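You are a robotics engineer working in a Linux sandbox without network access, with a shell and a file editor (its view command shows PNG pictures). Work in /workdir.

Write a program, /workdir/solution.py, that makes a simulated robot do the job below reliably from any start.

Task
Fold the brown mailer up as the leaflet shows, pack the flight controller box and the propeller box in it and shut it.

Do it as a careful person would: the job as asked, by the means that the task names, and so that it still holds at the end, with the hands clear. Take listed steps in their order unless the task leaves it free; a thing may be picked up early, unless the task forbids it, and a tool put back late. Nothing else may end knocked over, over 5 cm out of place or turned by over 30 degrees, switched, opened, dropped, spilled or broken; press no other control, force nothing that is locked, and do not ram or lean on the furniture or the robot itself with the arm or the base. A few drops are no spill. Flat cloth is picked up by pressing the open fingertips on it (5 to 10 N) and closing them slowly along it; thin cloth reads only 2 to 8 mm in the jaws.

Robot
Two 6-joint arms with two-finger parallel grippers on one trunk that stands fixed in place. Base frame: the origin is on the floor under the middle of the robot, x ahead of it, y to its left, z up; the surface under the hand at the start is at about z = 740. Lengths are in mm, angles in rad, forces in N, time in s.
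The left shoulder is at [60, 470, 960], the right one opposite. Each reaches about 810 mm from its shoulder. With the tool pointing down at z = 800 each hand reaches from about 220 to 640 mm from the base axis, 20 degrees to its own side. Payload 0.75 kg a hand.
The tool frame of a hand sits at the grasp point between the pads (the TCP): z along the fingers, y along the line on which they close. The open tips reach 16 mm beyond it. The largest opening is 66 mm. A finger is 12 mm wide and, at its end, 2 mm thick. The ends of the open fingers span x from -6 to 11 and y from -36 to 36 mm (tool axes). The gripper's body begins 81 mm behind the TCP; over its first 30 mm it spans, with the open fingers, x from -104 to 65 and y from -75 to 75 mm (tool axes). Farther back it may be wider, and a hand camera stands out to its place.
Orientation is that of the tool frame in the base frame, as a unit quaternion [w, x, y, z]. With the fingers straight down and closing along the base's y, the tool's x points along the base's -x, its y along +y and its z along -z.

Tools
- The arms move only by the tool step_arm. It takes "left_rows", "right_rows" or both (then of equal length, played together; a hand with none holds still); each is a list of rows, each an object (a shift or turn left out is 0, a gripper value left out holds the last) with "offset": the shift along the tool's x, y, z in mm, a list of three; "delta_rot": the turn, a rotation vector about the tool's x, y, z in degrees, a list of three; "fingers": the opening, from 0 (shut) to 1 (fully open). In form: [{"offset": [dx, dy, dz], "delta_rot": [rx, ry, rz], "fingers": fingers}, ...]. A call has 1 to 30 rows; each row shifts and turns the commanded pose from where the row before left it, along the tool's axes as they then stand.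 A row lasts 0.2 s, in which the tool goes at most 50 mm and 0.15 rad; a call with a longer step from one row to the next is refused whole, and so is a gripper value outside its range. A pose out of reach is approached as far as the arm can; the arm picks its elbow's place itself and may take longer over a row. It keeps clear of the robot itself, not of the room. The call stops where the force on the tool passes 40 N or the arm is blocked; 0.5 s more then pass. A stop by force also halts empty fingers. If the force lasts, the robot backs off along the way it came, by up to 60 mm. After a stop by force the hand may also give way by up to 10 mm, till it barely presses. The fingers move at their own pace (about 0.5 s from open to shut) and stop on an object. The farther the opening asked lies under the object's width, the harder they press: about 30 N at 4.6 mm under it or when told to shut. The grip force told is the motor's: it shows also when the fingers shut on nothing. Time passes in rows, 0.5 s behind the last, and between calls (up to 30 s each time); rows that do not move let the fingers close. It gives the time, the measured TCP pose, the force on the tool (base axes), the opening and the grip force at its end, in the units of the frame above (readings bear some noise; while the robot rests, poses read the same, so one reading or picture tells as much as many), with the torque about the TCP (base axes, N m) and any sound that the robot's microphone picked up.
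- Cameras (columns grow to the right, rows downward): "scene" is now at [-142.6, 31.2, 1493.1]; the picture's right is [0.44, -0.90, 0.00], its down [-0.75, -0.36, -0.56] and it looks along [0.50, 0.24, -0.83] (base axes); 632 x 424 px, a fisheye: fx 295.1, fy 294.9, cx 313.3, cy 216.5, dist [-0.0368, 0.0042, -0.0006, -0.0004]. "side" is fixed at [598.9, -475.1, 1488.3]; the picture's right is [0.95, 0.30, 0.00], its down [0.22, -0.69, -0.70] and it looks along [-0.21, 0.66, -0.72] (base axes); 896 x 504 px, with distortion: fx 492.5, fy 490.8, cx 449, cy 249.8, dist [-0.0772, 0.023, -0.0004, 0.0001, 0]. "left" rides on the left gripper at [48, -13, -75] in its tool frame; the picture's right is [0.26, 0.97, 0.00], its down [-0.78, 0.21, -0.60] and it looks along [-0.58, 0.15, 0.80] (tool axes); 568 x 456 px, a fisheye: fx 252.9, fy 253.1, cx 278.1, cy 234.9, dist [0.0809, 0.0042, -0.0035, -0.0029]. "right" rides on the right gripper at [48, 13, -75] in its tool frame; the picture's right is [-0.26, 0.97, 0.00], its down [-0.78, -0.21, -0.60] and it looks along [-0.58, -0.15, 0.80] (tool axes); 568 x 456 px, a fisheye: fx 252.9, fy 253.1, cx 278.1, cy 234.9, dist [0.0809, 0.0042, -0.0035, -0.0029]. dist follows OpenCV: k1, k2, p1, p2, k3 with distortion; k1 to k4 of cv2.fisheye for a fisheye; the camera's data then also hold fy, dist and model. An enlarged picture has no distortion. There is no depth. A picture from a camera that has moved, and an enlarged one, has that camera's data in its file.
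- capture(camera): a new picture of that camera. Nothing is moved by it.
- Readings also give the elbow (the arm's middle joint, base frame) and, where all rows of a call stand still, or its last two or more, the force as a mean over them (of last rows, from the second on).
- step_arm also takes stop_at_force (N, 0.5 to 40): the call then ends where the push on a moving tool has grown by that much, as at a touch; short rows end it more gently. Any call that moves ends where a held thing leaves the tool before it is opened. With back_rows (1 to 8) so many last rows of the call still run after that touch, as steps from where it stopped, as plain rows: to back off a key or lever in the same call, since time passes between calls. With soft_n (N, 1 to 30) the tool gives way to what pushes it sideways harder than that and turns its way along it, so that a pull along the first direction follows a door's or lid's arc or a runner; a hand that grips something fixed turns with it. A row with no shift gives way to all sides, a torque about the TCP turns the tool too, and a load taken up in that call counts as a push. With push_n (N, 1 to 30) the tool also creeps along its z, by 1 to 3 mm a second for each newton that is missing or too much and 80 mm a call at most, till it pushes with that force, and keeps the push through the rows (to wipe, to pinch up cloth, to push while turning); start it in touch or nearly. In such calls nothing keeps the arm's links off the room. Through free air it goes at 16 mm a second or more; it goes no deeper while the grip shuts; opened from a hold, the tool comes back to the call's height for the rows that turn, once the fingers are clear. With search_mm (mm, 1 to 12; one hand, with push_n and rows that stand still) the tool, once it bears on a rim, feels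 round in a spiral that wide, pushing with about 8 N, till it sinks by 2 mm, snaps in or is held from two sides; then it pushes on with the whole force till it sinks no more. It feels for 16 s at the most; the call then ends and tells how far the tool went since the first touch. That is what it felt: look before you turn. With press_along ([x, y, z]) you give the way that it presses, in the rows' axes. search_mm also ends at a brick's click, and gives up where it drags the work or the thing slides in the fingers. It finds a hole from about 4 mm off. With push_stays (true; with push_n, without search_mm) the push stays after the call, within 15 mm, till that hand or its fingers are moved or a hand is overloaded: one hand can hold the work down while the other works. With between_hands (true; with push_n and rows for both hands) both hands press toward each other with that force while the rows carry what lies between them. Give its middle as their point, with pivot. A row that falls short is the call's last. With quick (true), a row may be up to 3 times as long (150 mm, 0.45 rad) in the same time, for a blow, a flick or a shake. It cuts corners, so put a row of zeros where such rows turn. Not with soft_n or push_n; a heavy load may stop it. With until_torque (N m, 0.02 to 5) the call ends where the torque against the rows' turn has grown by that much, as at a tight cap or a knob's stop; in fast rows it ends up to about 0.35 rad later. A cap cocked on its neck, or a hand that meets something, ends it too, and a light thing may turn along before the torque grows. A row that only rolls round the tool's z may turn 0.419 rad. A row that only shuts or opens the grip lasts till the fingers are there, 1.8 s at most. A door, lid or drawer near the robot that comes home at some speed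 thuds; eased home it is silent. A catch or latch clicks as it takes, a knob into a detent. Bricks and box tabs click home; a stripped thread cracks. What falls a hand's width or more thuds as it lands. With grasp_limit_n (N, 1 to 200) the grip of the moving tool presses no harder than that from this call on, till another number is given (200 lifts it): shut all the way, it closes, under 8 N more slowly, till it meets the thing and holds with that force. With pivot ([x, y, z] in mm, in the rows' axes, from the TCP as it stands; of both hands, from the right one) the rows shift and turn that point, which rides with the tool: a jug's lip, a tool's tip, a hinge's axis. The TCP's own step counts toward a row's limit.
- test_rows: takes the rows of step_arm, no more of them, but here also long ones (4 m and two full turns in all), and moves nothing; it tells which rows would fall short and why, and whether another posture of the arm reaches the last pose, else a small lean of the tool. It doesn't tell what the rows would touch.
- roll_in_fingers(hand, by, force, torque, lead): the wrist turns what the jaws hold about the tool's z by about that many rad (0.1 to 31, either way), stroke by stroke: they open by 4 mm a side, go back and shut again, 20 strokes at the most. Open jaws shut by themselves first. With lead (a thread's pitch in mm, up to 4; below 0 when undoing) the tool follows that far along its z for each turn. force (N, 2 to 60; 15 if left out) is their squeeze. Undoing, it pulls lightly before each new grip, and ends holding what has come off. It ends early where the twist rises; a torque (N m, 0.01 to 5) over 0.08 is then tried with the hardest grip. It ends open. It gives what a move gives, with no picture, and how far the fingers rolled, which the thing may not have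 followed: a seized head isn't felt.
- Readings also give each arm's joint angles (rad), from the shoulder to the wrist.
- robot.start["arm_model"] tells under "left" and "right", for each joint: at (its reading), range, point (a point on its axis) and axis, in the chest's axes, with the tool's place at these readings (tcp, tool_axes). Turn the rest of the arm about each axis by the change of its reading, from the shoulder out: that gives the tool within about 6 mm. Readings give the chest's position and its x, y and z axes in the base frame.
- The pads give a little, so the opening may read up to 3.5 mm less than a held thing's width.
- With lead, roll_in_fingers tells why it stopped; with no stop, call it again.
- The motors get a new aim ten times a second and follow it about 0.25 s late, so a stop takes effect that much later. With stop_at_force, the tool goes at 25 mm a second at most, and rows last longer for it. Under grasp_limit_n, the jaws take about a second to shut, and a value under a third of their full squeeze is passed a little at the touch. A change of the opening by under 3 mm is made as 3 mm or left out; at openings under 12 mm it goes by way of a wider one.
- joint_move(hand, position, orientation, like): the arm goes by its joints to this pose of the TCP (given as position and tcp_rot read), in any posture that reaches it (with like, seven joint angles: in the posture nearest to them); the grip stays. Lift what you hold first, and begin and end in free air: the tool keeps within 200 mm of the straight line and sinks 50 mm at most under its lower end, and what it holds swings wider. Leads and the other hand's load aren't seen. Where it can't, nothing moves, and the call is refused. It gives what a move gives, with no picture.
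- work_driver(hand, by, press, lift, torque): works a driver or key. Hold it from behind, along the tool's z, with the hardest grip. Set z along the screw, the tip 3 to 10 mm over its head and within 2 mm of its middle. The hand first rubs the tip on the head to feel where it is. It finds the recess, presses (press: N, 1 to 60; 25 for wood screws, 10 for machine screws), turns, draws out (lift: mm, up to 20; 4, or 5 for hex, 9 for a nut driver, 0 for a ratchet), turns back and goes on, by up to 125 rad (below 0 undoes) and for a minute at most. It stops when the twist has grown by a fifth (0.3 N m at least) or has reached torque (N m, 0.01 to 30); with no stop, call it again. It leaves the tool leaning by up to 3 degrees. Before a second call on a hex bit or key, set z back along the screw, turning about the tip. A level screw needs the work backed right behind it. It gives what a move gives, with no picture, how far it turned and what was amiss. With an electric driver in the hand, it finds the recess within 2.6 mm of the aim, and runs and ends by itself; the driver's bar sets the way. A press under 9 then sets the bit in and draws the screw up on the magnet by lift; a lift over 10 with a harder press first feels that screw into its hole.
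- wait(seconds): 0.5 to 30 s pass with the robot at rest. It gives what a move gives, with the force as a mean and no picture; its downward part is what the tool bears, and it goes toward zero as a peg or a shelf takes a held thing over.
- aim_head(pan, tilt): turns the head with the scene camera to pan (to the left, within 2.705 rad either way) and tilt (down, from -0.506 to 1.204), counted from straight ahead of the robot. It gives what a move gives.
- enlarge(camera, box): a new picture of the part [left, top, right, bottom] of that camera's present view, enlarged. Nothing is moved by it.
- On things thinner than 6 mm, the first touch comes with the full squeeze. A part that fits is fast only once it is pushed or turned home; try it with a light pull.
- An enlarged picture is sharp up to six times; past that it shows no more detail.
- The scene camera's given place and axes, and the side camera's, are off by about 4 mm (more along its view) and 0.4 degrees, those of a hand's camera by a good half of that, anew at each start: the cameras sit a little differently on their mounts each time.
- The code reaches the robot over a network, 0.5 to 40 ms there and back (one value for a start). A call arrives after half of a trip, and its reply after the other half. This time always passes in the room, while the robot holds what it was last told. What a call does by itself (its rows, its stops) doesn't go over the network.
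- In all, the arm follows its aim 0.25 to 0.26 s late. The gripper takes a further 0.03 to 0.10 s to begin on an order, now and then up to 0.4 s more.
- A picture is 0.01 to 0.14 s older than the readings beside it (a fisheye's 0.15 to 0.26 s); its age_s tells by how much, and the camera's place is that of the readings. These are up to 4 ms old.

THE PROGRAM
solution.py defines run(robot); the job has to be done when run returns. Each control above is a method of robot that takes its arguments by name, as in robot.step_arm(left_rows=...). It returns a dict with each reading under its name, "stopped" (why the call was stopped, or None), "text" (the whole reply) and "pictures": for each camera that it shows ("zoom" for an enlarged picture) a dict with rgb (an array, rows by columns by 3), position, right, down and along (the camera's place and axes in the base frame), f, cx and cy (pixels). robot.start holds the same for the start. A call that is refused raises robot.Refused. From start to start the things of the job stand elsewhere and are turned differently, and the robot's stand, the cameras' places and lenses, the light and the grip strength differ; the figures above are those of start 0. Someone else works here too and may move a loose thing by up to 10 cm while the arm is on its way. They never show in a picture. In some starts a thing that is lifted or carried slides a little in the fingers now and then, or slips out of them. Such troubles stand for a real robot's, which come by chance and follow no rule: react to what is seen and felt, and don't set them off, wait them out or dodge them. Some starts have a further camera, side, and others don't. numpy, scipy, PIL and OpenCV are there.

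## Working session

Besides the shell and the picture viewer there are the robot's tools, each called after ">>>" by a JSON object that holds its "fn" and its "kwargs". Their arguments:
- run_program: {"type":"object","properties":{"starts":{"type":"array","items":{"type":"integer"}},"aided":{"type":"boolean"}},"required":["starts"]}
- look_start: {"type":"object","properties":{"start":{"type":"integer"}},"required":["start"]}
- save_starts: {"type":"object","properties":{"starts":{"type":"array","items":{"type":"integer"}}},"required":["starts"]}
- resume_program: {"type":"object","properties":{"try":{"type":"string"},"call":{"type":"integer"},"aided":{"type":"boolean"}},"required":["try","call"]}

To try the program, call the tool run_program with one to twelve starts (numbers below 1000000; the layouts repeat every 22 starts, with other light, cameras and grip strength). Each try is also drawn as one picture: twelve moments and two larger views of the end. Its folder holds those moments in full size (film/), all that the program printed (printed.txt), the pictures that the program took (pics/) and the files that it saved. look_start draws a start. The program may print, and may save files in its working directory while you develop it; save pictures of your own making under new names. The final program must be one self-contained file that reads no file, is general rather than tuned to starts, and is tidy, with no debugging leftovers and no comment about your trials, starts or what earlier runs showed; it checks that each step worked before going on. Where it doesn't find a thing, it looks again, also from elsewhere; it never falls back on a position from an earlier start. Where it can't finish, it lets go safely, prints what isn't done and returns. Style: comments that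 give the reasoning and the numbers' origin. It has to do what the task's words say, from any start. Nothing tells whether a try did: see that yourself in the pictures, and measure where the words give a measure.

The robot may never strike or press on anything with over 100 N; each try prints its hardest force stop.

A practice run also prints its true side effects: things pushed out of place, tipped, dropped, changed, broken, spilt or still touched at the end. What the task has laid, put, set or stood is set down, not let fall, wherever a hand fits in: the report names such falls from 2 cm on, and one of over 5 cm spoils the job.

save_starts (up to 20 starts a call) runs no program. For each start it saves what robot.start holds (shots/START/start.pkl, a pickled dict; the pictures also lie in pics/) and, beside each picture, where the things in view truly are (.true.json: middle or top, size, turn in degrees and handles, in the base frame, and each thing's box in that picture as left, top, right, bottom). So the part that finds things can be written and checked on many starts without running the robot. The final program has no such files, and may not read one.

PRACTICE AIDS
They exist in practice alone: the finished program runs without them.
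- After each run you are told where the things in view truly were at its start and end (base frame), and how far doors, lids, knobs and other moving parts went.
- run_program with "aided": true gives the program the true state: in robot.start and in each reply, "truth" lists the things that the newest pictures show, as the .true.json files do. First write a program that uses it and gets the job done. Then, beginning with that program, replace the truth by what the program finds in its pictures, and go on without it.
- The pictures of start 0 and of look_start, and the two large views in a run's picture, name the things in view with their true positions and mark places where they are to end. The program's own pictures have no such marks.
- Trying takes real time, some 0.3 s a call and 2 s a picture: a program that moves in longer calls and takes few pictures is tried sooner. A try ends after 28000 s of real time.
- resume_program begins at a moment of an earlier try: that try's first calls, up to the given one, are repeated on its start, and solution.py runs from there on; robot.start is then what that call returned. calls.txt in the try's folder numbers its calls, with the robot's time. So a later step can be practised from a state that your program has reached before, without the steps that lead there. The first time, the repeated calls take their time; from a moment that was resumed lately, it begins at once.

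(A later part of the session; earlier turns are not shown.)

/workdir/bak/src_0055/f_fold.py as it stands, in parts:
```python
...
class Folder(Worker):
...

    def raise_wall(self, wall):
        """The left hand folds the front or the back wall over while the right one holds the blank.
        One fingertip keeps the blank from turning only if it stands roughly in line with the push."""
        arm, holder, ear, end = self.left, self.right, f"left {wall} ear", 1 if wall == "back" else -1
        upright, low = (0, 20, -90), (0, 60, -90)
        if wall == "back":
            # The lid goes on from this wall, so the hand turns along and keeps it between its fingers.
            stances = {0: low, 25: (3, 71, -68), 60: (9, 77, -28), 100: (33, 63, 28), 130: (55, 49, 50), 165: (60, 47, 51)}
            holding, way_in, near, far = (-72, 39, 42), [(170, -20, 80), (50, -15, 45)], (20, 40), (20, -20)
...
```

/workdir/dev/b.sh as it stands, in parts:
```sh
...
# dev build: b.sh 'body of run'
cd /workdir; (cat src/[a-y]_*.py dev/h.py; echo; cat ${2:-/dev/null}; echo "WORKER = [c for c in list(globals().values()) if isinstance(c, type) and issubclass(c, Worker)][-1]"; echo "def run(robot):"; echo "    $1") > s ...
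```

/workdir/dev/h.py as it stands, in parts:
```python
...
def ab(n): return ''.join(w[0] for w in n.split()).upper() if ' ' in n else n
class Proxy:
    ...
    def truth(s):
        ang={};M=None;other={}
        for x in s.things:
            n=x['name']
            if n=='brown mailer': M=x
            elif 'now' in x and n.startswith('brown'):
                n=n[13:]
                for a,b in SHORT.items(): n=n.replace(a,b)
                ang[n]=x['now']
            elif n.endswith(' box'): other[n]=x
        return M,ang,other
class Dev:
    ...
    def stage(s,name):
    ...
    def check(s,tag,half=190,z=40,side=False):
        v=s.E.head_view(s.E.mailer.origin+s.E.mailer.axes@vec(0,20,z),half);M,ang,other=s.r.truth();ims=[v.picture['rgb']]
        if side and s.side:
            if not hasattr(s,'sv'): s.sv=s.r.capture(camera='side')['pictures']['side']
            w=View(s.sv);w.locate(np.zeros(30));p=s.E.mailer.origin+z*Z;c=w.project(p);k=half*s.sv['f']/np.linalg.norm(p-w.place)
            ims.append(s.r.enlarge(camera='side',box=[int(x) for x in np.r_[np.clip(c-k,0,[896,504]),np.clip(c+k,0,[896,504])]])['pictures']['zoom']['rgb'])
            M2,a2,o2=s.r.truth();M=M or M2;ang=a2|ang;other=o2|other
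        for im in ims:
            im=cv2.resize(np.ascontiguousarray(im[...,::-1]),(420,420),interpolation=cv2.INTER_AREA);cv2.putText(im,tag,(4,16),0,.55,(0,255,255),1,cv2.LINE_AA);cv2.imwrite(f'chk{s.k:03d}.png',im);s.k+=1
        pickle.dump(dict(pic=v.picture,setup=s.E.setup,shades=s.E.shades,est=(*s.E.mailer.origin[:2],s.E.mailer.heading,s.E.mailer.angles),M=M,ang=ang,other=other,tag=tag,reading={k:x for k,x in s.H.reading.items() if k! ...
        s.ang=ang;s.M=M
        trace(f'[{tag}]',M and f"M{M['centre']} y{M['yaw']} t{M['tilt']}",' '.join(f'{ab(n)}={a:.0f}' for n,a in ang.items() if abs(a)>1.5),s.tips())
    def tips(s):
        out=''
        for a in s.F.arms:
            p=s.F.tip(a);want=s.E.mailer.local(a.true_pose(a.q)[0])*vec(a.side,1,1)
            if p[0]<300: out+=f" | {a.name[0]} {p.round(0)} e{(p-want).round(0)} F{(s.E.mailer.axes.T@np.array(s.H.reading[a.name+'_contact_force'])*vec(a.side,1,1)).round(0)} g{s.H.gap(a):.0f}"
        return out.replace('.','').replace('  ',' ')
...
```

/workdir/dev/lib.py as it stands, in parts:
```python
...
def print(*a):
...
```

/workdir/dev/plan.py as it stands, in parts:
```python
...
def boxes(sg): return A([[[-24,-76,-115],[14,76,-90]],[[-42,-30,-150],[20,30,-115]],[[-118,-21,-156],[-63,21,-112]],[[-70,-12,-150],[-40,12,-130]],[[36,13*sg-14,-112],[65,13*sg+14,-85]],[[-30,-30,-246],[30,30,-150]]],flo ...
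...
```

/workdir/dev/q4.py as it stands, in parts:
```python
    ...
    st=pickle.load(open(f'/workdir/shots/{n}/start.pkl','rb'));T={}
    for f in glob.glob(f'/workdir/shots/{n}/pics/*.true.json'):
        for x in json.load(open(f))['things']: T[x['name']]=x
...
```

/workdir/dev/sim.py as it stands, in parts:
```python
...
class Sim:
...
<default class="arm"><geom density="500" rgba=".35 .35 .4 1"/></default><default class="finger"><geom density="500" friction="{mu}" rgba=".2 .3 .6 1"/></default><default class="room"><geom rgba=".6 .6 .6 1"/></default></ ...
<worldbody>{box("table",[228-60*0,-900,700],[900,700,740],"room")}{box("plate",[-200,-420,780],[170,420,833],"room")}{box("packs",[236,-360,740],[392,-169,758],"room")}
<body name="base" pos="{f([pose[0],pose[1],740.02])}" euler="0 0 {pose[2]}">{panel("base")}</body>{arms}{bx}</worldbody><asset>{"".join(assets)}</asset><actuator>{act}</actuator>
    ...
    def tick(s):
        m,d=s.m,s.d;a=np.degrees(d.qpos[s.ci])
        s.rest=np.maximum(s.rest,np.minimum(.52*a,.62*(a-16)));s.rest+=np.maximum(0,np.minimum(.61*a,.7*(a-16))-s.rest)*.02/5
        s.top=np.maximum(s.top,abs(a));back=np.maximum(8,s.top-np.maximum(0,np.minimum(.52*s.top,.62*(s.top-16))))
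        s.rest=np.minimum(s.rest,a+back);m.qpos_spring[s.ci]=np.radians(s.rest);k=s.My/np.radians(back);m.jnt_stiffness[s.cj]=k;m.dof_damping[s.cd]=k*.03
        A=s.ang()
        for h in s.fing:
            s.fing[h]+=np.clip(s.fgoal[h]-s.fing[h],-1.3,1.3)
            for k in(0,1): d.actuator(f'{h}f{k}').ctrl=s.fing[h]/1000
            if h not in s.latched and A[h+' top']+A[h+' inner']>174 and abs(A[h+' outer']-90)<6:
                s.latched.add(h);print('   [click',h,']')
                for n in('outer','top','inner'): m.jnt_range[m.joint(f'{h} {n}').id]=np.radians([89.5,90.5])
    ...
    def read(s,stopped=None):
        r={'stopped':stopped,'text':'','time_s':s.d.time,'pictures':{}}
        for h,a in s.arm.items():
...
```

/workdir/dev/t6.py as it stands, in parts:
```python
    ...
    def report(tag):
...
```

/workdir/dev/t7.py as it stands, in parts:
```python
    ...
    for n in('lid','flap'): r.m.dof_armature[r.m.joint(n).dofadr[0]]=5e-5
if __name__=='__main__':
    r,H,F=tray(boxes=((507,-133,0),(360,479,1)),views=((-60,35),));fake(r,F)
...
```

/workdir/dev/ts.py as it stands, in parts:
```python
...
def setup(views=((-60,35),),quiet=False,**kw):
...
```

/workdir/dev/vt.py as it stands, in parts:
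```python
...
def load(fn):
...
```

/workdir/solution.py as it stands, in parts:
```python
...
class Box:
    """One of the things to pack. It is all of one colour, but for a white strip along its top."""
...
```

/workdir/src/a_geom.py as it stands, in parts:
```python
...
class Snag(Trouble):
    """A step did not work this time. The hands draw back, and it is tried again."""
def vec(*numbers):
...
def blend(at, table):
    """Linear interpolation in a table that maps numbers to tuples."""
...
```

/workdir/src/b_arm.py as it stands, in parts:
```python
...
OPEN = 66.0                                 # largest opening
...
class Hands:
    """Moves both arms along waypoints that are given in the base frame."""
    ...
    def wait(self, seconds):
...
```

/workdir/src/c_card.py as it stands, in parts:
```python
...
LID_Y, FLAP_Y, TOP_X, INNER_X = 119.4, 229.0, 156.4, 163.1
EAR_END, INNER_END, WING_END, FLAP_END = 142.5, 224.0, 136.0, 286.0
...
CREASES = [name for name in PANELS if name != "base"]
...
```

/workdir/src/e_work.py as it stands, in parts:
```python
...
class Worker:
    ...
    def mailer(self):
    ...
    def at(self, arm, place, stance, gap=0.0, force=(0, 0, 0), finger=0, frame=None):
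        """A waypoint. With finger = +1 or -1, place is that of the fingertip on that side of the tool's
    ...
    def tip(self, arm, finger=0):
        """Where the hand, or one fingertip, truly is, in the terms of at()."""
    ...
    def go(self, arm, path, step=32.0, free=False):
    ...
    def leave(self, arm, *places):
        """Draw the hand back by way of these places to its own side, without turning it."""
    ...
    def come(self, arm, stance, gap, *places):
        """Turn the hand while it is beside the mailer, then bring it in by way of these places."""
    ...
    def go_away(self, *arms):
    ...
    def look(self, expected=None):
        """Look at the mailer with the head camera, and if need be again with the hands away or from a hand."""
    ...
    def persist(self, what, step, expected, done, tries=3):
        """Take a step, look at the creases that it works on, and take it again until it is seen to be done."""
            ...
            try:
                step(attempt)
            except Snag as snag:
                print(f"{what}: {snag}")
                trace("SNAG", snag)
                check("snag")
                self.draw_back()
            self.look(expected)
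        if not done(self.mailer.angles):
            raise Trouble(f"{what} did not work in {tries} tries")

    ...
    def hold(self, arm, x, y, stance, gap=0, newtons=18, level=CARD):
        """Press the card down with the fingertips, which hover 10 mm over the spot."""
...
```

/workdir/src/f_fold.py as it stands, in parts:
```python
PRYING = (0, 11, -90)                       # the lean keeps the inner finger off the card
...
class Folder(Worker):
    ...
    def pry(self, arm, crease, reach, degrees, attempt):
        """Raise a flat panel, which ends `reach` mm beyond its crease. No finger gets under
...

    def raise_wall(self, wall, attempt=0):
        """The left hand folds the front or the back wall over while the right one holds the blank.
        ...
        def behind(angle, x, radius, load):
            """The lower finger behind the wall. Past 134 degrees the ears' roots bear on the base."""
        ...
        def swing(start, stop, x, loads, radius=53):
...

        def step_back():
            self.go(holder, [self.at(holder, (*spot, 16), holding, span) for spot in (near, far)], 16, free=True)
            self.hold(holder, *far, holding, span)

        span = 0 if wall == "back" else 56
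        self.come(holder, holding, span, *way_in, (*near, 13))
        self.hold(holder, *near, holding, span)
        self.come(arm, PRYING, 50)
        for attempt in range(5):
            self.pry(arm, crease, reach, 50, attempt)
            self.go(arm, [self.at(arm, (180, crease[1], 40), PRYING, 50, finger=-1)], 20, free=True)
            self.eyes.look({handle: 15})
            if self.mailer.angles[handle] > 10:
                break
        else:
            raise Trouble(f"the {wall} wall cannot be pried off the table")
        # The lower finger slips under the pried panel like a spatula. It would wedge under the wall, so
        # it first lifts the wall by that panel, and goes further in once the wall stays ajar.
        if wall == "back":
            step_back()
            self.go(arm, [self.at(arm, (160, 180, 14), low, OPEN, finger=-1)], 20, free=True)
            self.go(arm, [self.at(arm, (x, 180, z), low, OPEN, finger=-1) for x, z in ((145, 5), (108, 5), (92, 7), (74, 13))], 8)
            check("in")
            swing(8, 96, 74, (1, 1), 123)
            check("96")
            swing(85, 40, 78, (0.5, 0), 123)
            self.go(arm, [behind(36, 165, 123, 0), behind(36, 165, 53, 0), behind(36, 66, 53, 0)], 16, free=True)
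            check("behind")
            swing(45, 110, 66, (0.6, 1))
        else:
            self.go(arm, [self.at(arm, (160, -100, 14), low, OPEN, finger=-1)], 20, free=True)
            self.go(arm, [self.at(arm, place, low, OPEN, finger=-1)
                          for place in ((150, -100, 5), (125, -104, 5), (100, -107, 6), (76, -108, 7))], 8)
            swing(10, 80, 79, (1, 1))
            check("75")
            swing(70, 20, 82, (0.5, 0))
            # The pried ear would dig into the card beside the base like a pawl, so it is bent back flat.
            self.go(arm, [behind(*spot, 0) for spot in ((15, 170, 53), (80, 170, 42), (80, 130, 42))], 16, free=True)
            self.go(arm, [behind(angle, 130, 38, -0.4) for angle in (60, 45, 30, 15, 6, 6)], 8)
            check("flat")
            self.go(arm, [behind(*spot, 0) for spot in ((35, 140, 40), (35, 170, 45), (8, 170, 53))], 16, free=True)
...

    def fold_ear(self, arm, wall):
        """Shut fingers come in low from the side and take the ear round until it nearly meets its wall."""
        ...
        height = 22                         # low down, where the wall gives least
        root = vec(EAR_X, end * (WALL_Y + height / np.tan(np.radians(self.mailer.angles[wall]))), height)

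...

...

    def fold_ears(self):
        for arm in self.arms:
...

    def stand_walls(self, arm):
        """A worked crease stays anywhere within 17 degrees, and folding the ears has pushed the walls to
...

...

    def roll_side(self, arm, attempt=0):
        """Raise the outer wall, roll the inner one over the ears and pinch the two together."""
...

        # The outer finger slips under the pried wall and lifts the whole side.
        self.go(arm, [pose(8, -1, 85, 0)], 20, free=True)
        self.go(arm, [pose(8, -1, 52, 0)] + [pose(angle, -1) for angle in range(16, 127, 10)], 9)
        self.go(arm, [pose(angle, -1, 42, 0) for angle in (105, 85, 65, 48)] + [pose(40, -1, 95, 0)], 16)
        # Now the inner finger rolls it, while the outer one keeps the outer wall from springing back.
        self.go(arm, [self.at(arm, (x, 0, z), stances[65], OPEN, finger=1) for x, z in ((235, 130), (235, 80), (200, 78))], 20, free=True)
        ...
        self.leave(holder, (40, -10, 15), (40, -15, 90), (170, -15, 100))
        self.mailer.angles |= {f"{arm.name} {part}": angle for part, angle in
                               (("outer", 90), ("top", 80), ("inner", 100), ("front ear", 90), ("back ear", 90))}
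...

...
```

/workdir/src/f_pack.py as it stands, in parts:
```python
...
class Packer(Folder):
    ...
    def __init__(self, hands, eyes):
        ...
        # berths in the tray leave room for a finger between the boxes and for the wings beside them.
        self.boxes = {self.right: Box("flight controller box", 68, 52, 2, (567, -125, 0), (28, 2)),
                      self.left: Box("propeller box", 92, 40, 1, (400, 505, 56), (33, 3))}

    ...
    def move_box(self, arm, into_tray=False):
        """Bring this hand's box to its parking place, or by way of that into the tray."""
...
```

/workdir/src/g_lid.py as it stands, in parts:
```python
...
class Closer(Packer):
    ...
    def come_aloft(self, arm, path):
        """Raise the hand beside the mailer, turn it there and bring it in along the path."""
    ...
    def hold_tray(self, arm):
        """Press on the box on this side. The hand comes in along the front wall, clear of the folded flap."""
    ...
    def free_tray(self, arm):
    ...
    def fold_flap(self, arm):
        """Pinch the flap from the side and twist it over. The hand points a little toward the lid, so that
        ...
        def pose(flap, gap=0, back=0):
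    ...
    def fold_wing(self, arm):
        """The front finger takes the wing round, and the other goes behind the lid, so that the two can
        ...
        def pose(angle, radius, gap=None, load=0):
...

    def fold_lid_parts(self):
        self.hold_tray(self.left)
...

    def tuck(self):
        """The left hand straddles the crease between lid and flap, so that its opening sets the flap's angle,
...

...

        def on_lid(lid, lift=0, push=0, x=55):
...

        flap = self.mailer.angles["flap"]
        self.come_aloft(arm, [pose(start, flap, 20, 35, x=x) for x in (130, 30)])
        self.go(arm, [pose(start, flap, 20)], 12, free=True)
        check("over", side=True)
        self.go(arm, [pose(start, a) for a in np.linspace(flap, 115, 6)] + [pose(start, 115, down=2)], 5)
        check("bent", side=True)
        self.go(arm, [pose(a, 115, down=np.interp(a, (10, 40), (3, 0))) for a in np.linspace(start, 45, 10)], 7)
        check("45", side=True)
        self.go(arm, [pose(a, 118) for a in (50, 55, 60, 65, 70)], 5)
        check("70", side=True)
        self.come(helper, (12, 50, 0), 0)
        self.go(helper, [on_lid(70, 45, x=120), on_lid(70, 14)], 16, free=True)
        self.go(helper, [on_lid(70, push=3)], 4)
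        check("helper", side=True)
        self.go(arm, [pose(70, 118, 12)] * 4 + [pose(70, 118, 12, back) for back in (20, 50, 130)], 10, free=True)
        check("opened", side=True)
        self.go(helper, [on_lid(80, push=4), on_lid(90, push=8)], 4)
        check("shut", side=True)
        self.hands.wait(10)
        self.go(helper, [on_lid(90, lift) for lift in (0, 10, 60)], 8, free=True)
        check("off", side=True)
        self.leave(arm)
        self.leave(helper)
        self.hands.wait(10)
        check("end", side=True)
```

```bash
cd /workdir; cat > dev/sub.py <<'E'
def sub(p,*pairs):
    p='/workdir/'+p;s=open(p).read()
    for a,b in pairs:
        assert s.count(a)==1,(p,a,s.count(a));s=s.replace(a,b)
    open(p,'w').write(s)
def between(p,a,b,new):
    p='/workdir/'+p;s=open(p).read();i=s.index(a);j=s.index(b,i) if b else len(s);open(p,'w').write(s[:i]+new+s[j:])
E
cd dev; python3 - <<'E'
from sub import *
sub('src/e_work.py',('''            try:
                step(attempt)
            except Snag as snag:
                print(f"{what}: {snag}")
''','''            try:
                outcome = step(attempt)
            except Snag as snag:
                outcome = None
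                print(f"{what}: {snag}")
'''),("            self.look(expected)\n        if not done","            self.look(outcome or expected)\n        if not done"))
between('src/f_fold.py','''        def step_back():''','''    def fold_ear(self''','''        def step_back():
            self.go(holder, [self.at(holder, (*spot, 16), holding, span) for spot in (self.tip(holder)[:2], far)], 16, free=True)
            self.hold(holder, *far, holding, span)

        def lift_handle():
            self.come(holder, holding, span, *way_in, (*near, 13))
            self.hold(holder, *near, holding, span)
            self.come(arm, PRYING, 50)
            for attempt in range(5):
                self.pry(arm, crease, reach, 50, attempt)
                self.go(arm, [self.at(arm, (180, crease[1], 40), PRYING, 50, finger=-1)], 20, free=True)
                self.eyes.look({handle: 15})
                if self.mailer.angles[handle] > 10:
                    return
            raise Snag(f"the {handle} does not come off the table")

        # The lower finger slips under a pried panel like a spatula. It would wedge under the wall itself, so
        # it first lifts the wall by that panel, and goes further in once the wall stays ajar.
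        span, ajar = 0 if wall == "back" else 56, self.mailer.angles[wall]
        if ajar > 22:
            self.come(holder, holding, span, *way_in, (*far, 13))
            self.hold(holder, *far, holding, span)
            ajar = min(ajar - 12, 70)
            self.come(arm, blend(ajar, stances), OPEN)
            self.go(arm, [behind(ajar, x, 53, 0) for x in (185, 66)], 16, free=True)
        elif wall == "back":
            lift_handle()
            step_back()
            self.go(arm, [self.at(arm, (160, 180, 14), low, OPEN, finger=-1)], 20, free=True)
            self.go(arm, [self.at(arm, (x, 180, z), low, OPEN, finger=-1) for x, z in ((145, 5), (108, 5), (92, 7), (74, 13))], 8)
            check("in")
            swing(8, 96, 74, (1, 1), 123)
            check("96")
            swing(85, 40, 78, (0.5, 0), 123)
            ajar = 36
            self.go(arm, [behind(ajar, 165, 123, 0), behind(ajar, 165, 53, 0), behind(ajar, 66, 53, 0)], 16, free=True)
        else:
            lift_handle()
            self.go(arm, [self.at(arm, (160, -100, 14), low, OPEN, finger=-1)], 20, free=True)
            self.go(arm, [self.at(arm, place, low, OPEN, finger=-1)
                          for place in ((150, -100, 5), (125, -104, 5), (100, -107, 6), (76, -108, 7))], 8)
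            swing(10, 80, 79, (1, 1))
            check("75")
            swing(70, 20, 82, (0.5, 0))
            # The pried ear would dig into the card beside the base like a pawl, so it is bent back flat.
            self.go(arm, [behind(*spot, 0) for spot in ((15, 170, 53), (80, 170, 42), (80, 130, 42))], 16, free=True)
            self.go(arm, [behind(angle, 130, 38, -0.4) for angle in (60, 45, 30, 15, 6, 6)], 8)
            check("flat")
            self.go(arm, [behind(*spot, 0) for spot in ((35, 140, 40), (35, 170, 45), (8, 170, 53))], 16, free=True)
            ajar = 12
            self.go(arm, [behind(8, 110, 53, 0), behind(ajar, 66, 53, 0)], 10, free=True)
            step_back()
        check("behind")
        swing(ajar + 8, 110, 66, (0.6, 1))
        check('110')
        swing(115, 158, 66, (1, 1))
        self.hands.wait(10)
        check("158")
        swing(150, 75, 66, (0.7, 0))
        self.go(arm, [behind(70, 190, 53, 0)])
        self.leave(arm)
        self.leave(holder, (*far, 13), *way_in[::-1])

    def raise_walls(self):
        for wall, loose in (("back", {"lid": -10, "left wing": 15}), ("front", {"left front ear": 1, "right front ear": -5})):
            self.persist(f"raising the {wall} wall", lambda attempt: self.raise_wall(wall), {wall: 88} | loose,
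                         lambda angles: angles[wall] > 72)
            D.stage(wall)

''')
sub('src/f_fold.py',("def raise_wall(self, wall, attempt=0):","def raise_wall(self, wall):"),
("np.tan(np.radians(self.mailer.angles[wall]))","np.tan(np.radians(max(60, self.mailer.angles[wall])))"))
between('src/f_fold.py','''    def fold_ears(self):''','''    def stand_walls(self''','''    def fold_ears_on(self, arm):
        holder, beside = self.hands.other(arm), (0, 20, -90)
        self.come(holder, beside, 0, (180, 0, 35), (140, 0, 13))
        self.hold(holder, 140, 0, beside, newtons=20)
        self.come(arm, (8, 56, -22), 0, (190, 50, 50))
        for wall in ("back", "front"):
            if self.mailer.angles[f"{arm.name} {wall} ear"] < 78:
                self.fold_ear(arm, wall)
        self.leave(arm)
        if arm is self.right:
            self.stand_walls(arm)
        self.leave(holder, (143, 0, 15), (180, 0, 35))

    def fold_ears(self):
        for arm in self.arms:
            ears = {f"{arm.name} {wall} ear": 92 for wall in ("back", "front")}
            wanted = dict.fromkeys(ears, 78) | ({"back": 81, "front": 81} if arm is self.right else {})
            self.persist(f"folding the {arm.name} ears in", lambda attempt: self.fold_ears_on(arm),
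                         {"front": 86, "back": 86} | ears, lambda angles: all(angles[c] >= wanted[c] for c in wanted))

''')
sub('src/f_fold.py',("def roll_side(self, arm, attempt=0):","def roll_side(self, arm, attempt):"),
('''        self.come(arm, PRYING, 50)
        self.pry(arm, vec((TOP_X + INNER_X) / 2, 0, 0), INNER_END - (TOP_X + INNER_X) / 2, 62, attempt)

''','\n'),
('''        # The outer finger slips under the pried wall and lifts the whole side.
        self.go(arm, [pose(8, -1, 85, 0)], 20, free=True)
        self.go(arm, [pose(8, -1, 52, 0)] + [pose(angle, -1) for angle in range(16, 127, 10)], 9)
        self.go(arm, [pose(angle, -1, 42, 0) for angle in (105, 85, 65, 48)] + [pose(40, -1, 95, 0)], 16)
''','''        self.come(arm, PRYING, 50)
        if self.mailer.angles[arm.name + " outer"] < 18:
            for tried in range(attempt, attempt + 4):
                self.pry(arm, vec((TOP_X + INNER_X) / 2, 0, 0), INNER_END - (TOP_X + INNER_X) / 2, 62, tried)
                self.go(arm, [self.at(arm, (265, 0, 45), PRYING, 50, finger=-1)], 20, free=True)
                self.eyes.look({arm.name + " inner": 15})
                if self.mailer.angles[arm.name + " inner"] + self.mailer.angles[arm.name + " top"] > 8:
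                    break
            # The outer finger slips under the pried wall and lifts the whole side.
            self.go(arm, [pose(8, -1, 85, 0)], 20, free=True)
            self.go(arm, [pose(8, -1, 52, 0)] + [pose(angle, -1) for angle in range(16, 127, 10)], 9)
            check("126")
            self.go(arm, [pose(angle, -1, 42, 0) for angle in (105, 85, 65, 48)] + [pose(40, -1, 95, 0)], 16)
'''))
between('src/f_fold.py','''        self.mailer.angles |= {f"{arm.name} {part}": angle''',None,'''        if self.hands.clicks == clicks:
            raise Snag("the tabs did not click")
        self.mailer.angles |= {f"{arm.name} {part}": angle for part, angle in
                               (("top", 80), ("inner", 100), ("front ear", 90), ("back ear", 90))}
        return {arm.name + " outer": 90}

    def roll_sides(self):
        for arm in self.arms:
            outer, top, inner = (f"{arm.name} {part}" for part in ("outer", "top", "inner"))
            self.persist(f"locking the {arm.name} side wall", lambda attempt: self.roll_side(arm, attempt),
                         {outer: 45, inner: 50, top: 40},
                         lambda angles: angles[outer] > 82 and angles[top] + angles[inner] > 160, tries=4)
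            D.stage("roll_" + arm.name)
''')
between('src/g_lid.py','''    def fold_lid_parts(self):''','''    def tuck(self):''','''    def fold_lid_parts_on(self, arm):
        holder = self.hands.other(arm)
        self.hold_tray(holder)
        if self.mailer.angles["flap"] < 50:
            self.fold_flap(arm)
            self.eyes.look({"lid": -17, "flap": 65})
        if self.mailer.angles[arm.name + " wing"] < 86:
            self.fold_wing(arm)
        self.leave(arm)
        self.free_tray(holder)

    def fold_lid_parts(self):
        for arm in (self.right, self.left):
            wing = arm.name + " wing"
            self.persist(f"folding the flap and the {wing}", lambda attempt: self.fold_lid_parts_on(arm),
                         {"lid": -15, "flap": 65, wing: 95}, lambda angles: angles["flap"] >= 50 and angles[wing] >= 86)

''')
between('src/g_lid.py','''        flap = self.mailer.angles["flap"]
        self.come_aloft(arm, [pose(start, flap, 20, 35''',None,'''        flap = self.mailer.angles["flap"]
        self.come(helper, (12, 50, 0), 0)
        if start < 62:
            self.come_aloft(arm, [pose(start, flap, 20, 35, x=x) for x in (130, 30)])
            self.go(arm, [pose(start, flap, 20)], 12, free=True)
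            check("over")
            self.go(arm, [pose(start, a) for a in np.linspace(flap, 115, 6)] + [pose(start, 115, down=2)], 5)
            self.go(arm, [pose(a, 115, down=np.interp(a, (10, 40), (3, 0))) for a in np.linspace(start, max(start, 45), 10)], 7)
            check("45")
            self.go(arm, [pose(a, 118) for a in np.linspace(max(start, 45), 72, 6)], 5)
            check("70")
        lid = max(start, 68)
        self.go(helper, [on_lid(lid, 45, x=120), on_lid(lid, 16)], 16, free=True)
        self.go(helper, [on_lid(max(start, 70), push=3)], 4)
        if start < 62:
            self.go(arm, [pose(72, 118, 12)] * 4 + [pose(72, 118, 12, back) for back in (20, 50, 130)], 10, free=True)
            self.leave(arm)
        check("opened")
        self.go(helper, [on_lid(80, push=4), on_lid(90, push=8)], 4)
        self.hands.wait(10)                 # the crease settles
        self.go(helper, [on_lid(90, lift) for lift in (0, 10, 60)], 8, free=True)
        self.leave(helper)
        self.hands.wait(5)                  # a lid that the flap does not hold would rise in this time

    def shut(self):
        self.persist("shutting the lid", lambda attempt: self.tuck(), {"lid": 90, "flap": 88}, lambda angles: self.lid > 85)
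        self.go_away(*self.arms)
        check("end")
''')
sub('dev/h.py',('''    def tips(s):''','''    def told(s):
        M,ang,other=s.r.truth()
        return f"\\n      true M{M['centre'][:2]} {M['yaw']} "+' '.join(f'{ab(n)}={ang[n]:.0f}' for n in CREASES if abs(ang.get(n,0))>2.5) if M else ''
    def tips(s):'''),
("' '.join(f'{ab(n)}={a:.0f}' for n,a in ang.items() if abs(a)>1.5),s.tips())","' '.join(f'{ab(n)}={ang[n]:.0f}' for n in CREASES if abs(ang.get(n,0))>1.5 and not(n[-3:] in('ear','ter','top','ner') and abs(ang[n]-(81 if n[-1]=='p' else 99 if n[-3:]=='ner' else 90))<1.6)),s.tips())"))
E
cat > t8.py <<'E'
# stand-in: parking and packing from all layouts
from t7 import *
import json,sys
def lay(n):
    T={}
    for f in glob.glob(f'/workdir/shots/{n}/pics/*.true.json'):
        for x in json.load(open(f))['things']: T[x['name']]=x
    return [(*T[k]['centre'][:2],T[k]['yaw']) for k in('brown mailer','flight controller box','propeller box')]
def fake(r,F):
    def find(box,view,middle,reach):
        b=r.d.body('box%d'%list(F.boxes.values()).index(box));R=b.xmat.reshape(3,3);box.place=b.xpos*1e3-9*S.Z;box.heading=np.degrees(np.arctan2(R[1,0],R[0,0]));return True
    S.Box.find=find;S.keep=lambda *a:None
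    S.Box.match=lambda box,view,middle,*a:(1,middle,0)
    F.eyes.head_view=lambda *a:None;F.eyes.hand_view=lambda *a:types.SimpleNamespace(picture={'rgb':0})
    S.D=types.SimpleNamespace(r=types.SimpleNamespace(truth=lambda:(0,0,0)),stage=lambda n:None);S.Hands.grip=lambda s,a:10
    ck=S.check;S.check=lambda tag,**k:ck(tag)
    for n in('lid','flap'): r.m.dof_armature[r.m.joint(n).dofadr[0]]=5e-5
if __name__=='__main__':
  for n in map(int,sys.argv[1:]):
    M,a,b=lay(n);print('== layout',n,a,b)
    r,H,F=setup(pose=(M[0]+4,M[1],M[2]),boxes=(a,b),quiet=True);fake(r,F);r.m.geom_pos[r.m.geom('packs').id,1]-=.055
    S.trace=lambda *a:print('  ',*a) if a[0] in('pick','SNAG') else None
    for arm in(F.right,F.left):
        try: F.move_box(arm)
        except Exception as e: print('ERR',repr(e))
    r.report('parked')
E
timeout 550 python3 t8.py $(seq 0 21) 2>&1 | cut -c1-250
```

```text
== layout 0 (538.0, -115.0, 69.0) (361.0, 431.0, -167.0)
   pick [0.1 0.  6. ] 14 69.00000000000001
   pick [0.2 0.6 5.9] 14 13.0
[parked] t63 M(334,68,-88) tilt0 
      hits right f~box0 15.0, left f~box1 7.6
== layout 1 (396.0, -130.0, 136.0) (310.0, 434.0, 49.0)
   pick [-0.  -0.1  6. ] 14 316.0
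   pick [0.1 0.5 6. ] 14 49.0
[parked] t54 M(410,91,-28) tilt0 
      hits right f~box0 15.1, left f~box1 7.9
== layout 2 (406.0, -139.0, 172.0) (543.0, 394.0, -69.0)
   pick [-0.1 -0.1  5.9] 14 352.0
   pick [0.  0.4 6. ] 14 110.99999999999999
[parked] t54 M(380,186,-94) tilt0 
      hits right f~box0 15.1, left f~box1 7.6
== layout 3 (451.0, -175.0, -166.0) (396.0, 494.0, 2.0)
   pick [-0.  0.  6.] 14 14.0
   pick [ 0.1 -0.   6. ] 14 182.0
[parked] t56 M(396,135,-87) tilt0 
      hits right f~box0 7.6, left f~box1 7.7
== layout 4 (419.0, -143.0, 70.0) (406.0, 508.0, -49.0)
   pick [-0.1  0.1  6. ] 14 69.83405926485544
   pick [0.1 0.1 6. ] 14 131.0
[parked] t61 M(366,172,-64) tilt0 
      hits right f~box0 7.7, left f~box1 7.5
== layout 5 (316.0, -116.0, 43.0) (320.0, 500.0, -87.0)
   pick [-0.1  0.2  6. ] 14 43.0
   pick [ 0.1 -0.2  6. ] 14 93.0
[parked] t57 M(366,214,-67) tilt0 
      hits right f~box0 15.0, left f~box1 8.1
== layout 6 (422.0, -150.0, 59.0) (417.0, 437.0, -55.0)
   pick [-0.1  0.2  6. ] 14 56.31950985169879
   pick [0.1 0.8 6. ] 14 125.0
[parked] t61 M(372,106,-114) tilt0 
      hits right f~box0 15.1, left f~box1 7.5
== layout 7 (507.0, -133.0, 0.0) (360.0, 479.0, 1.0)
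   pick [0.1 0.  6. ] 14 0.0
   pick [ 0.  -0.2  6. ] 14 181.0
[parked] t55 M(343,153,-92) tilt0 
      hits right f~box0 7.6, left f~box1 7.7
== layout 8 (349.0, -163.0, 75.0) (530.0, 399.0, -17.0)
   pick [-0.2 -0.1  5.9] 14 283.6089753809968
   pick [0.1 0.5 6. ] 14 -17.0
[parked] t64 M(359,134,-79) tilt0 
      hits right f~box0 15.0, left f~box1 7.6
== layout 9 (392.0, -68.0, -66.0) (307.0, 442.0, 31.0)
   pick [-0.3  0.1  6. ] 14 -65.99999999999999
   pick [-0.   0.2  5.9] 14 211.0
[parked] t54 M(388,177,-46) tilt0 
      hits right f~box0 15.0, left f~box1 7.6
== layout 10 (411.0, -163.0, 106.0) (289.0, 433.0, -72.0)
   pick [ 0.1 -0.   5.9] 14 287.52186416886144
   pick [0.1 0.5 6. ] 14 108.0
[parked] t52 M(336,104,-94) tilt0 
      hits right f~box0 15.1, left f~box1 15.0
== layout 11 (368.0, -125.0, 122.0) (300.0, 499.0, 129.0)
   pick [-0.  0.  6.] 14 302.0
   pick [0.1 0.5 5.9] 14 129.0
[parked] t52 M(365,127,-120) tilt0 
      hits right f~box0 7.6, left f~box1 7.6
== layout 12 (316.0, -163.0, -32.0) (366.0, 424.0, 163.0)
   pick [-0.3  0.1  6. ] 14 -67.74058642282043
   pick [0.1 0.1 5.9] 14 163.0
[parked] t53 M(395,174,-132) tilt0 
      hits right f~box0 15.1, left f~box1 7.6
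== layout 13 (400.0, -145.0, 100.0) (335.0, 379.0, -175.0)
moving the flight controller box: there is no room to grasp the flight controller box
   SNAG there is no room to grasp the flight controller box
[snag] t3 M(356,108,-111) tilt0 
moving the flight controller box: there is no room to grasp the flight controller box
   SNAG there is no room to grasp the flight controller box
[snag] t4 M(356,108,-111) tilt0 
moving the flight controller box: there is no room to grasp the flight controller box
   SNAG there is no room to grasp the flight controller box
[snag] t5 M(356,108,-111) tilt0 
moving the flight controller box: there is no room to grasp the flight controller box
   SNAG there is no room to grasp the flight controller box
[snag] t7 M(356,108,-111) tilt0 
moving the flight controller box: there is no room to grasp the flight controller box
   SNAG there is no room to grasp the flight controller box
[snag] t8 M(356,108,-111) tilt0 
moving the flight controller box: there is no room to grasp the flight controller box
   SNAG there is no room to grasp the flight controller box
[snag] t10 M(356,108,-111) tilt0 
moving the flight controller box: there is no room to grasp the flight controller box
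   SNAG there is no room to grasp the flight controller box
[snag] t11 M(356,108,-111) tilt0 
ERR Trouble('the flight controller box could not be moved')
   pick [ 0. -0.  6.] 14 -175.0
[parked] t37 M(356,108,-111) tilt0 
      hits left f~box1 7.8
== layout 14 (305.0, -109.0, 17.0) (367.0, 506.0, -17.0)
   pick [-0.1 -0.   6. ] 14 197.0
   pick [ 0.1 -0.2  5.9] 14 -17.0
[parked] t64 M(333,149,-62) tilt0 
      hits right f~box0 7.6, left f~box1 7.7
== layout 15 (300.0, -116.0, -42.0) (361.0, 454.0, -14.0)
   pick [-0.3  0.3  6. ] 14 138.0
   pick [-0.1  0.1  6. ] 14 166.0
[parked] t57 M(377,161,-71) tilt0 
      hits right f~box0 7.8, left f~box1 8.0
== layout 16 (295.0, -166.0, -104.0) (341.0, 465.0, 19.0)
   pick [ -0.1  -0.3 -14.1] -14 -125.17584262493237
moving the flight controller box: the flight controller box is not in the fingers
   SNAG the flight controller box is not in the fingers
[snag] t12 M(376,79,-61) tilt0 
      hits right f~box0 15.0
   pick [ -0.5   0.3 -13.8] -14 -125.20199864010287
moving the flight controller box: the flight controller box is not in the fingers
   SNAG the flight controller box is not in the fingers
[snag] t31 M(376,79,-61) tilt0 
      hits right f~box0 25.0
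   pick [ -0.    0.  -13.8] -14 -125.48486376244853
moving the flight controller box: the flight controller box is not in the fingers
   SNAG the flight controller box is not in the fingers
[snag] t50 M(376,79,-61) tilt0 
      hits right f~box0 7.5
   pick [ -0.3   0.1 -13.8] -14 -125.48813912726038
moving the flight controller box: the flight controller box is not in the fingers
   SNAG the flight controller box is not in the fingers
[snag] t69 M(376,79,-61) tilt0 
      hits right f~box0 15.0
   pick [ -0.5   0.4 -13.8] -14 -125.60402119997752
moving the flight controller box: the flight controller box is not in the fingers
   SNAG the flight controller box is not in the fingers
[snag] t87 M(376,79,-61) tilt0 
      hits right f~box0 15.0
   pick [ -0.    0.1 -13.8] -14 -125.66294999881508
moving the flight controller box: the flight controller box is not in the fingers
   SNAG the flight controller box is not in the fingers
[snag] t106 M(376,79,-61) tilt0 
      hits right f~box0 15.3
   pick [ -0.    0.1 -13.8] -14 -125.63952123428832
moving the flight controller box: the flight controller box is not in the fingers
   SNAG the flight controller box is not in the fingers
[snag] t125 M(376,79,-61) tilt0 
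      hits right f~box0 15.3
ERR Trouble('the flight controller box could not be moved')
   pick [0. 0. 6.] 14 199.0
[parked] t160 M(376,79,-61) tilt0 
      hits right f~box0 7.5, left f~box1 7.7
== layout 17 (398.0, -146.0, 117.0) (283.0, 364.0, -66.0)
   pick [-0.1  0.1  3.1] 14 23.423168370488526
   pick [0.3 0.5 6. ] 14 114.00000000000001
[parked] t55 M(364,110,-112) tilt0 
      hits right f~box0 15.0, left f~box1 7.6
== layout 18 (331.0, -158.0, -141.0) (350.0, 441.0, -125.0)
   pick [0. 0. 6.] 14 179.48877198232017
   pick [0.1 0.7 5.9] 14 55.000000000000014
[parked] t55 M(403,131,-45) tilt0 
      hits right f~box0 7.6, left f~box1 15.1
== layout 19 (388.0, -170.0, -22.0) (324.0, 376.0, -22.0)
   pick [-0.1  0.   6. ] 14 -21.892174111622893
   pick [0.2 0.6 6. ] 14 158.0
[parked] t54 M(332,109,-121) tilt0 
      hits right f~box0 7.7, left f~box1 16.4
== layout 20 (350.0, -111.0, -147.0) (356.0, 465.0, -125.0)
   pick [-0.2  0.2  6. ] 14 33.0
   pick [0.1 0.6 6. ] 14 55.000000000000014
[parked] t57 M(411,248,-168) tilt0 
      hits right f~box0 15.0, left f~box1 8.3
== layout 21 (377.0, -171.0, -123.0) (488.0, 363.0, 87.0)
   pick [-0.   0.1  6. ] 14 56.97207534544435
   pick [0.  0.2 6. ] 14 87.0
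[parked] t62 M(348,130,-83) tilt0 
      hits right f~box0 15.0, left f~box1 7.7
```

```bash
cd /workdir/dev; sed -i 's/\[236,-360,740\],\[392,-169,758\]/[236,-360,740],[392,-215,758]/' sim.py; sed -i "s/;r.m.geom_pos\[r.m.geom('packs').id,1\]-=.055//" t8.py; timeout 550 python3 t8.py 8 10 12 13 16 17 18 2>&1 | cut -c1-250 | head -60; python3 - <<'E'
import json,glob
for n in (13,16,15,5,12):
    T={}
    for f in glob.glob(f'/workdir/shots/{n}/pics/*.true.json'):
        for x in json.load(open(f))['things']:
            if 'mailer' not in x['name']: T[str(x['centre'])]=x
    print(n,[(x['name'][:14],x['centre'],x['size']) for x in T.values() if x['centre'][1]>-260 and 'box' not in x['name']])
E
```

```text
== layout 8 (349.0, -163.0, 75.0) (530.0, 399.0, -17.0)
   pick [0. 0. 6.] 14 75.0
   pick [0.1 0.5 6. ] 14 -17.0
[parked] t71 M(359,134,-79) tilt0 
      hits right f~box0 7.7, left f~box1 7.6
== layout 10 (411.0, -163.0, 106.0) (289.0, 433.0, -72.0)
   pick [-0.3  0.1  6. ] 14 286.0
   pick [0.1 0.5 6. ] 14 108.0
[parked] t52 M(336,104,-94) tilt0 
      hits right f~box0 15.1, left f~box1 15.0
== layout 12 (316.0, -163.0, -32.0) (366.0, 424.0, 163.0)
   pick [-0.1  0.2  6. ] 14 148.0
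   pick [0.1 0.1 5.9] 14 163.0
[parked] t56 M(395,174,-132) tilt0 
      hits right f~box0 15.0, left f~box1 7.6
== layout 13 (400.0, -145.0, 100.0) (335.0, 379.0, -175.0)
   pick [-0.1  0.2  6. ] 14 280.0
   pick [0.1 0.1 5.9] 14 -175.0
[parked] t54 M(356,108,-111) tilt0 
      hits right f~box0 15.0, left f~box1 7.6
== layout 16 (295.0, -166.0, -104.0) (341.0, 465.0, 19.0)
   pick [0.  0.1 6. ] 14 76.0
   pick [0. 0. 6.] 14 199.0
[parked] t62 M(376,79,-61) tilt0 
      hits right f~box0 7.6, left f~box1 7.6
== layout 17 (398.0, -146.0, 117.0) (283.0, 364.0, -66.0)
   pick [-0.  -0.1  5.9] 14 297.0
   pick [0.3 0.5 6. ] 14 114.00000000000001
[parked] t53 M(364,110,-112) tilt0 
      hits right f~box0 15.0, left f~box1 7.6
== layout 18 (331.0, -158.0, -141.0) (350.0, 441.0, -125.0)
   pick [0. 0. 6.] 14 39.0
   pick [0.1 0.7 5.9] 14 55.000000000000014
[parked] t58 M(403,131,-45) tilt0 
      hits right f~box0 7.6, left f~box1 15.1
13 []
16 []
15 [('small blue pac', [298.0, -193.0, 749.0], [20.0, 48.0, 18.0])]
5 [('small blue pac', [298.0, -193.0, 749.0], [20.0, 48.0, 18.0])]
12 [('small blue pac', [298.0, -243.0, 749.0], [20.0, 48.0, 18.0])]
```

```bash
cd /workdir/dev; sed -i "s/s.latched.add(h);print('   \[click',h,'\]')/s.latched.add(h);s.heard='heard: click, click';print('   [click',h,']')/; s/r={'stopped':stopped,'text':'',/r={'stopped':stopped,'text':s.__dict__.pop('heard',''),/" sim.py; cat > t9.py <<'E'
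from t8 import *
r,H,F=setup(pose=(372,84,-90),boxes=((567,-125,0),(400,505,56)),quiet=True);fake(r,F)
S.trace=lambda *a:print('  ',*a) if a[0] in('--','SNAG') else None
F.go_away(*F.arms)
attempt(r,F.raise_walls,F.fold_ears,F.roll_sides,F.pack_both,F.fold_lid_parts,F.shut,cols=7)
E
timeout 550 python3 t9.py 2>&1 | cut -c1-220
```

```text
Traceback (most recent call last):
  File "/workdir/dev/ts.py", line 22, in attempt
    for s in steps: s()
                    ~^^
  File "/workdir/src/f_fold.py", line 122, in raise_walls
    self.persist(f"raising the {wall} wall", lambda attempt: self.raise_wall(wall), {wall: 88} | loose,
    ~~~~~~~~~~~~^^^^^^^^^^^^^^^^^^^^^^^^^^^^^^^^^^^^^^^^^^^^^^^^^^^^^^^^^^^^^^^^^^^^^^^^^^^^^^^^^^^^^^^
  File "/workdir/src/e_work.py", line 109, in persist
    raise Trouble(f"{what} did not work in {tries} tries")
S.Trouble: raising the back wall did not work in 3 tries
   -- raising the back wall 0
[in] t37 M(372,84,-90) tilt0 back=2/0 lid=4/0 LW=26/14
      hits right f~lid 16.2, left f~table 13.8, left f~left wing 10.6, right f~base 17.7
      NEAR right d405~plate 0
[96] t42 M(372,84,-90) tilt0 lid=45/47 LW=14/14
      hits right f~base 16.6, left f~left wing 7.5
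      NEAR right d405~plate 0
[behind] t50 M(372,84,-90) tilt0 lid=42/47 LW=12/14
      hits right f~base 16.3, left f~left wing 13.4
      NEAR right d405~plate 0
[110] t54 M(372,84,-90) tilt0 lid=45/47 LW=14/14
      hits right f~base 15.8, left f~left wing 0.2
      NEAR right d405~plate 0, left rail~left wing 9
[158] t66 M(372,84,-90) tilt0 lid=45/47 LW=14/14
      hits right f~base 15.6, left f~base 4.7
      NEAR right d405~plate 0
   -- raising the back wall 1
[in] t108 M(372,84,-90) tilt0 lid=44/45 LW=21/21
      hits left f~base 3.9, right f~base 17.9, right f~lid 22.7, left f~table 11.6, left f~left wing 52.4, left f~lid 10.2
      NEAR right d405~plate 0
[96] t113 M(372,84,-90) tilt0 lid=51/54 LW=21/21
      hits right f~base 17.2, left f~lid 10.9, left f~flap 6.9, left f~left wing 4.1
[behind] t120 M(372,84,-90) tilt0 lid=30/54 LW=22/21
      hits right f~base 16.8, left f~left wing 8.0
[110] t124 M(372,84,-90) tilt0 lid=51/54 LW=21/21
      hits right f~base 16.3, left f~left wing 3.5, left rail~left wing 1.3
      NEAR left rail~left wing -0
[158] t136 M(372,84,-90) tilt0 lid=51/54 LW=21/21
      hits right f~base 16.0, left f~base 4.6
   -- raising the back wall 2
[in] t179 M(372,84,-90) tilt0 lid=51/49 LW=21/22
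      hits left f~base 3.9, right f~base 18.0, right f~lid 34.5, left f~table 21.8, left f~left wing 9.3, left f~lid 5.9
      NEAR left rail~left wing 5, right d405~plate 10
[96] t184 M(372,84,-90) tilt0 lid=53/56 LW=21/22
      hits right f~base 17.2, left f~lid 12.6, left f~flap 5.8
[behind] t192 M(372,84,-90) tilt0 lid=30/56 LW=22/22
      hits right f~base 16.8, left f~left wing 9.4
[110] t196 M(372,84,-90) tilt0 lid=53/56 LW=21/22
      hits right f~base 16.3, left f~left wing 3.6, left rail~left wing 1.8
      NEAR left rail~left wing 0
[158] t208 M(372,84,-90) tilt0 lid=53/56 LW=21/22
      hits right f~base 16.0, left f~base 4.9
[ERR] t218 M(372,84,-90) tilt0 lid=53/56 LW=21/22
      hits left f~base 3.8, right f~base 15.4
      NEAR left rail~left wing 3, right d405~plate 10
real 29.2 calls 77
```

```bash
cd /workdir/dev; sed -i 's/quiet=True);fake/quiet=True,fixed=False);fake/' t9.py; timeout 550 python3 t9.py 2>&1 | grep -v "^      " | cut -c1-220
```

```text
Traceback (most recent call last):
  File "/workdir/dev/ts.py", line 22, in attempt
    for s in steps: s()
  File "/workdir/src/f_fold.py", line 161, in fold_ears
    self.persist(f"folding the {arm.name} ears in", lambda attempt: self.fold_ears_on(arm),
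    ~~~~~~~~~~~~^^^^^^^^^^^^^^^^^^^^^^^^^^^^^^^^^^^^^^^^^^^^^^^^^^^^^^^^^^^^^^^^^^^^^^^^^^^
  File "/workdir/src/e_work.py", line 109, in persist
    raise Trouble(f"{what} did not work in {tries} tries")
S.Trouble: folding the right ears in did not work in 3 tries
   -- raising the back wall 0
[in] t37 M(371,84,-92) tilt0 back=3/0 LW=25/14
[96] t42 M(369,83,-93) tilt0 back=91/47 lid=4/0 LW=14/14
[behind] t50 M(369,83,-93) tilt0 back=45/47 LW=14/14
[110] t54 M(369,83,-93) tilt0 back=109/57 LW=14/14
[158] t66 M(369,84,-93) tilt0 back=140/84 lid=-28/-8 LBE=-4/0 LW=14/14 RBE=-4/0
   -- raising the front wall 0
[75] t107 M(369,78,-89) tilt0 front=76/37 back=82/84 lid=-8/-8 LFE=29/17 LW=14/14
[flat] t117 M(368,77,-87) tilt0 front=37/37 back=82/84 lid=-8/-8 LFE=17/17 LW=14/14
[behind] t126 M(368,77,-87) tilt0 front=37/37 back=82/84 lid=-8/-8 LFE=17/17 LW=14/14
[110] t130 M(379,73,-93) tilt0 front=98/52 back=82/84 lid=-8/-8 LFE=17/17 LW=14/14
[158] t142 M(389,71,-99) tilt0 front=57/53 back=82/84 lid=-8/-8 LFE=17/17 LW=14/14
   -- raising the front wall 1
[behind] t162 M(390,70,-100) tilt0 front=53/53 back=82/84 lid=-8/-8 LFE=17/17 LW=14/14
[110] t164 M(393,70,-102) tilt1 front=107/56 back=82/84 lid=-8/-8 LFE=17/17 LO=-3/0 LT=3/0 LW=14/14
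[158] t176 M(400,66,-105) tilt0 front=147/87 back=82/84 lid=-8/-8 LFE=-38/-11 LW=14/14 RFE=-51/-21
   -- folding the left ears in 0
   -- folding the right ears in 0
folding the right ears in: the right hand cannot reach [260. -33. 770.]
   SNAG the right hand cannot reach [260. -33. 770.]
[snag] t250 M(399,65,-105) tilt0 front=88/88 back=82/84 lid=-8/-8 LFE=93/93 LBE=93/93 LW=14/14 RFE=-21/-21 RBE=94/94
   -- folding the right ears in 1
folding the right ears in: the right hand cannot reach [261. -33. 770.]
   SNAG the right hand cannot reach [261. -33. 770.]
[snag] t278 M(400,65,-105) tilt0 front=88/88 back=82/84 lid=-8/-8 LFE=93/93 LBE=93/93 LW=14/14 RFE=-21/-21 RBE=94/94
   -- folding the right ears in 2
folding the right ears in: the right hand cannot reach [261. -33. 770.]
   SNAG the right hand cannot reach [261. -33. 770.]
[snag] t305 M(400,65,-105) tilt0 front=88/88 back=82/84 lid=-8/-8 LFE=93/93 LBE=93/93 LW=14/14 RFE=-21/-21 RBE=94/94
[ERR] t321 M(400,65,-105) tilt0 front=88/88 back=82/84 lid=-8/-8 LFE=93/93 LBE=93/93 LW=14/14 RFE=-21/-21 RBE=94/94
real 46.4 calls 119
```

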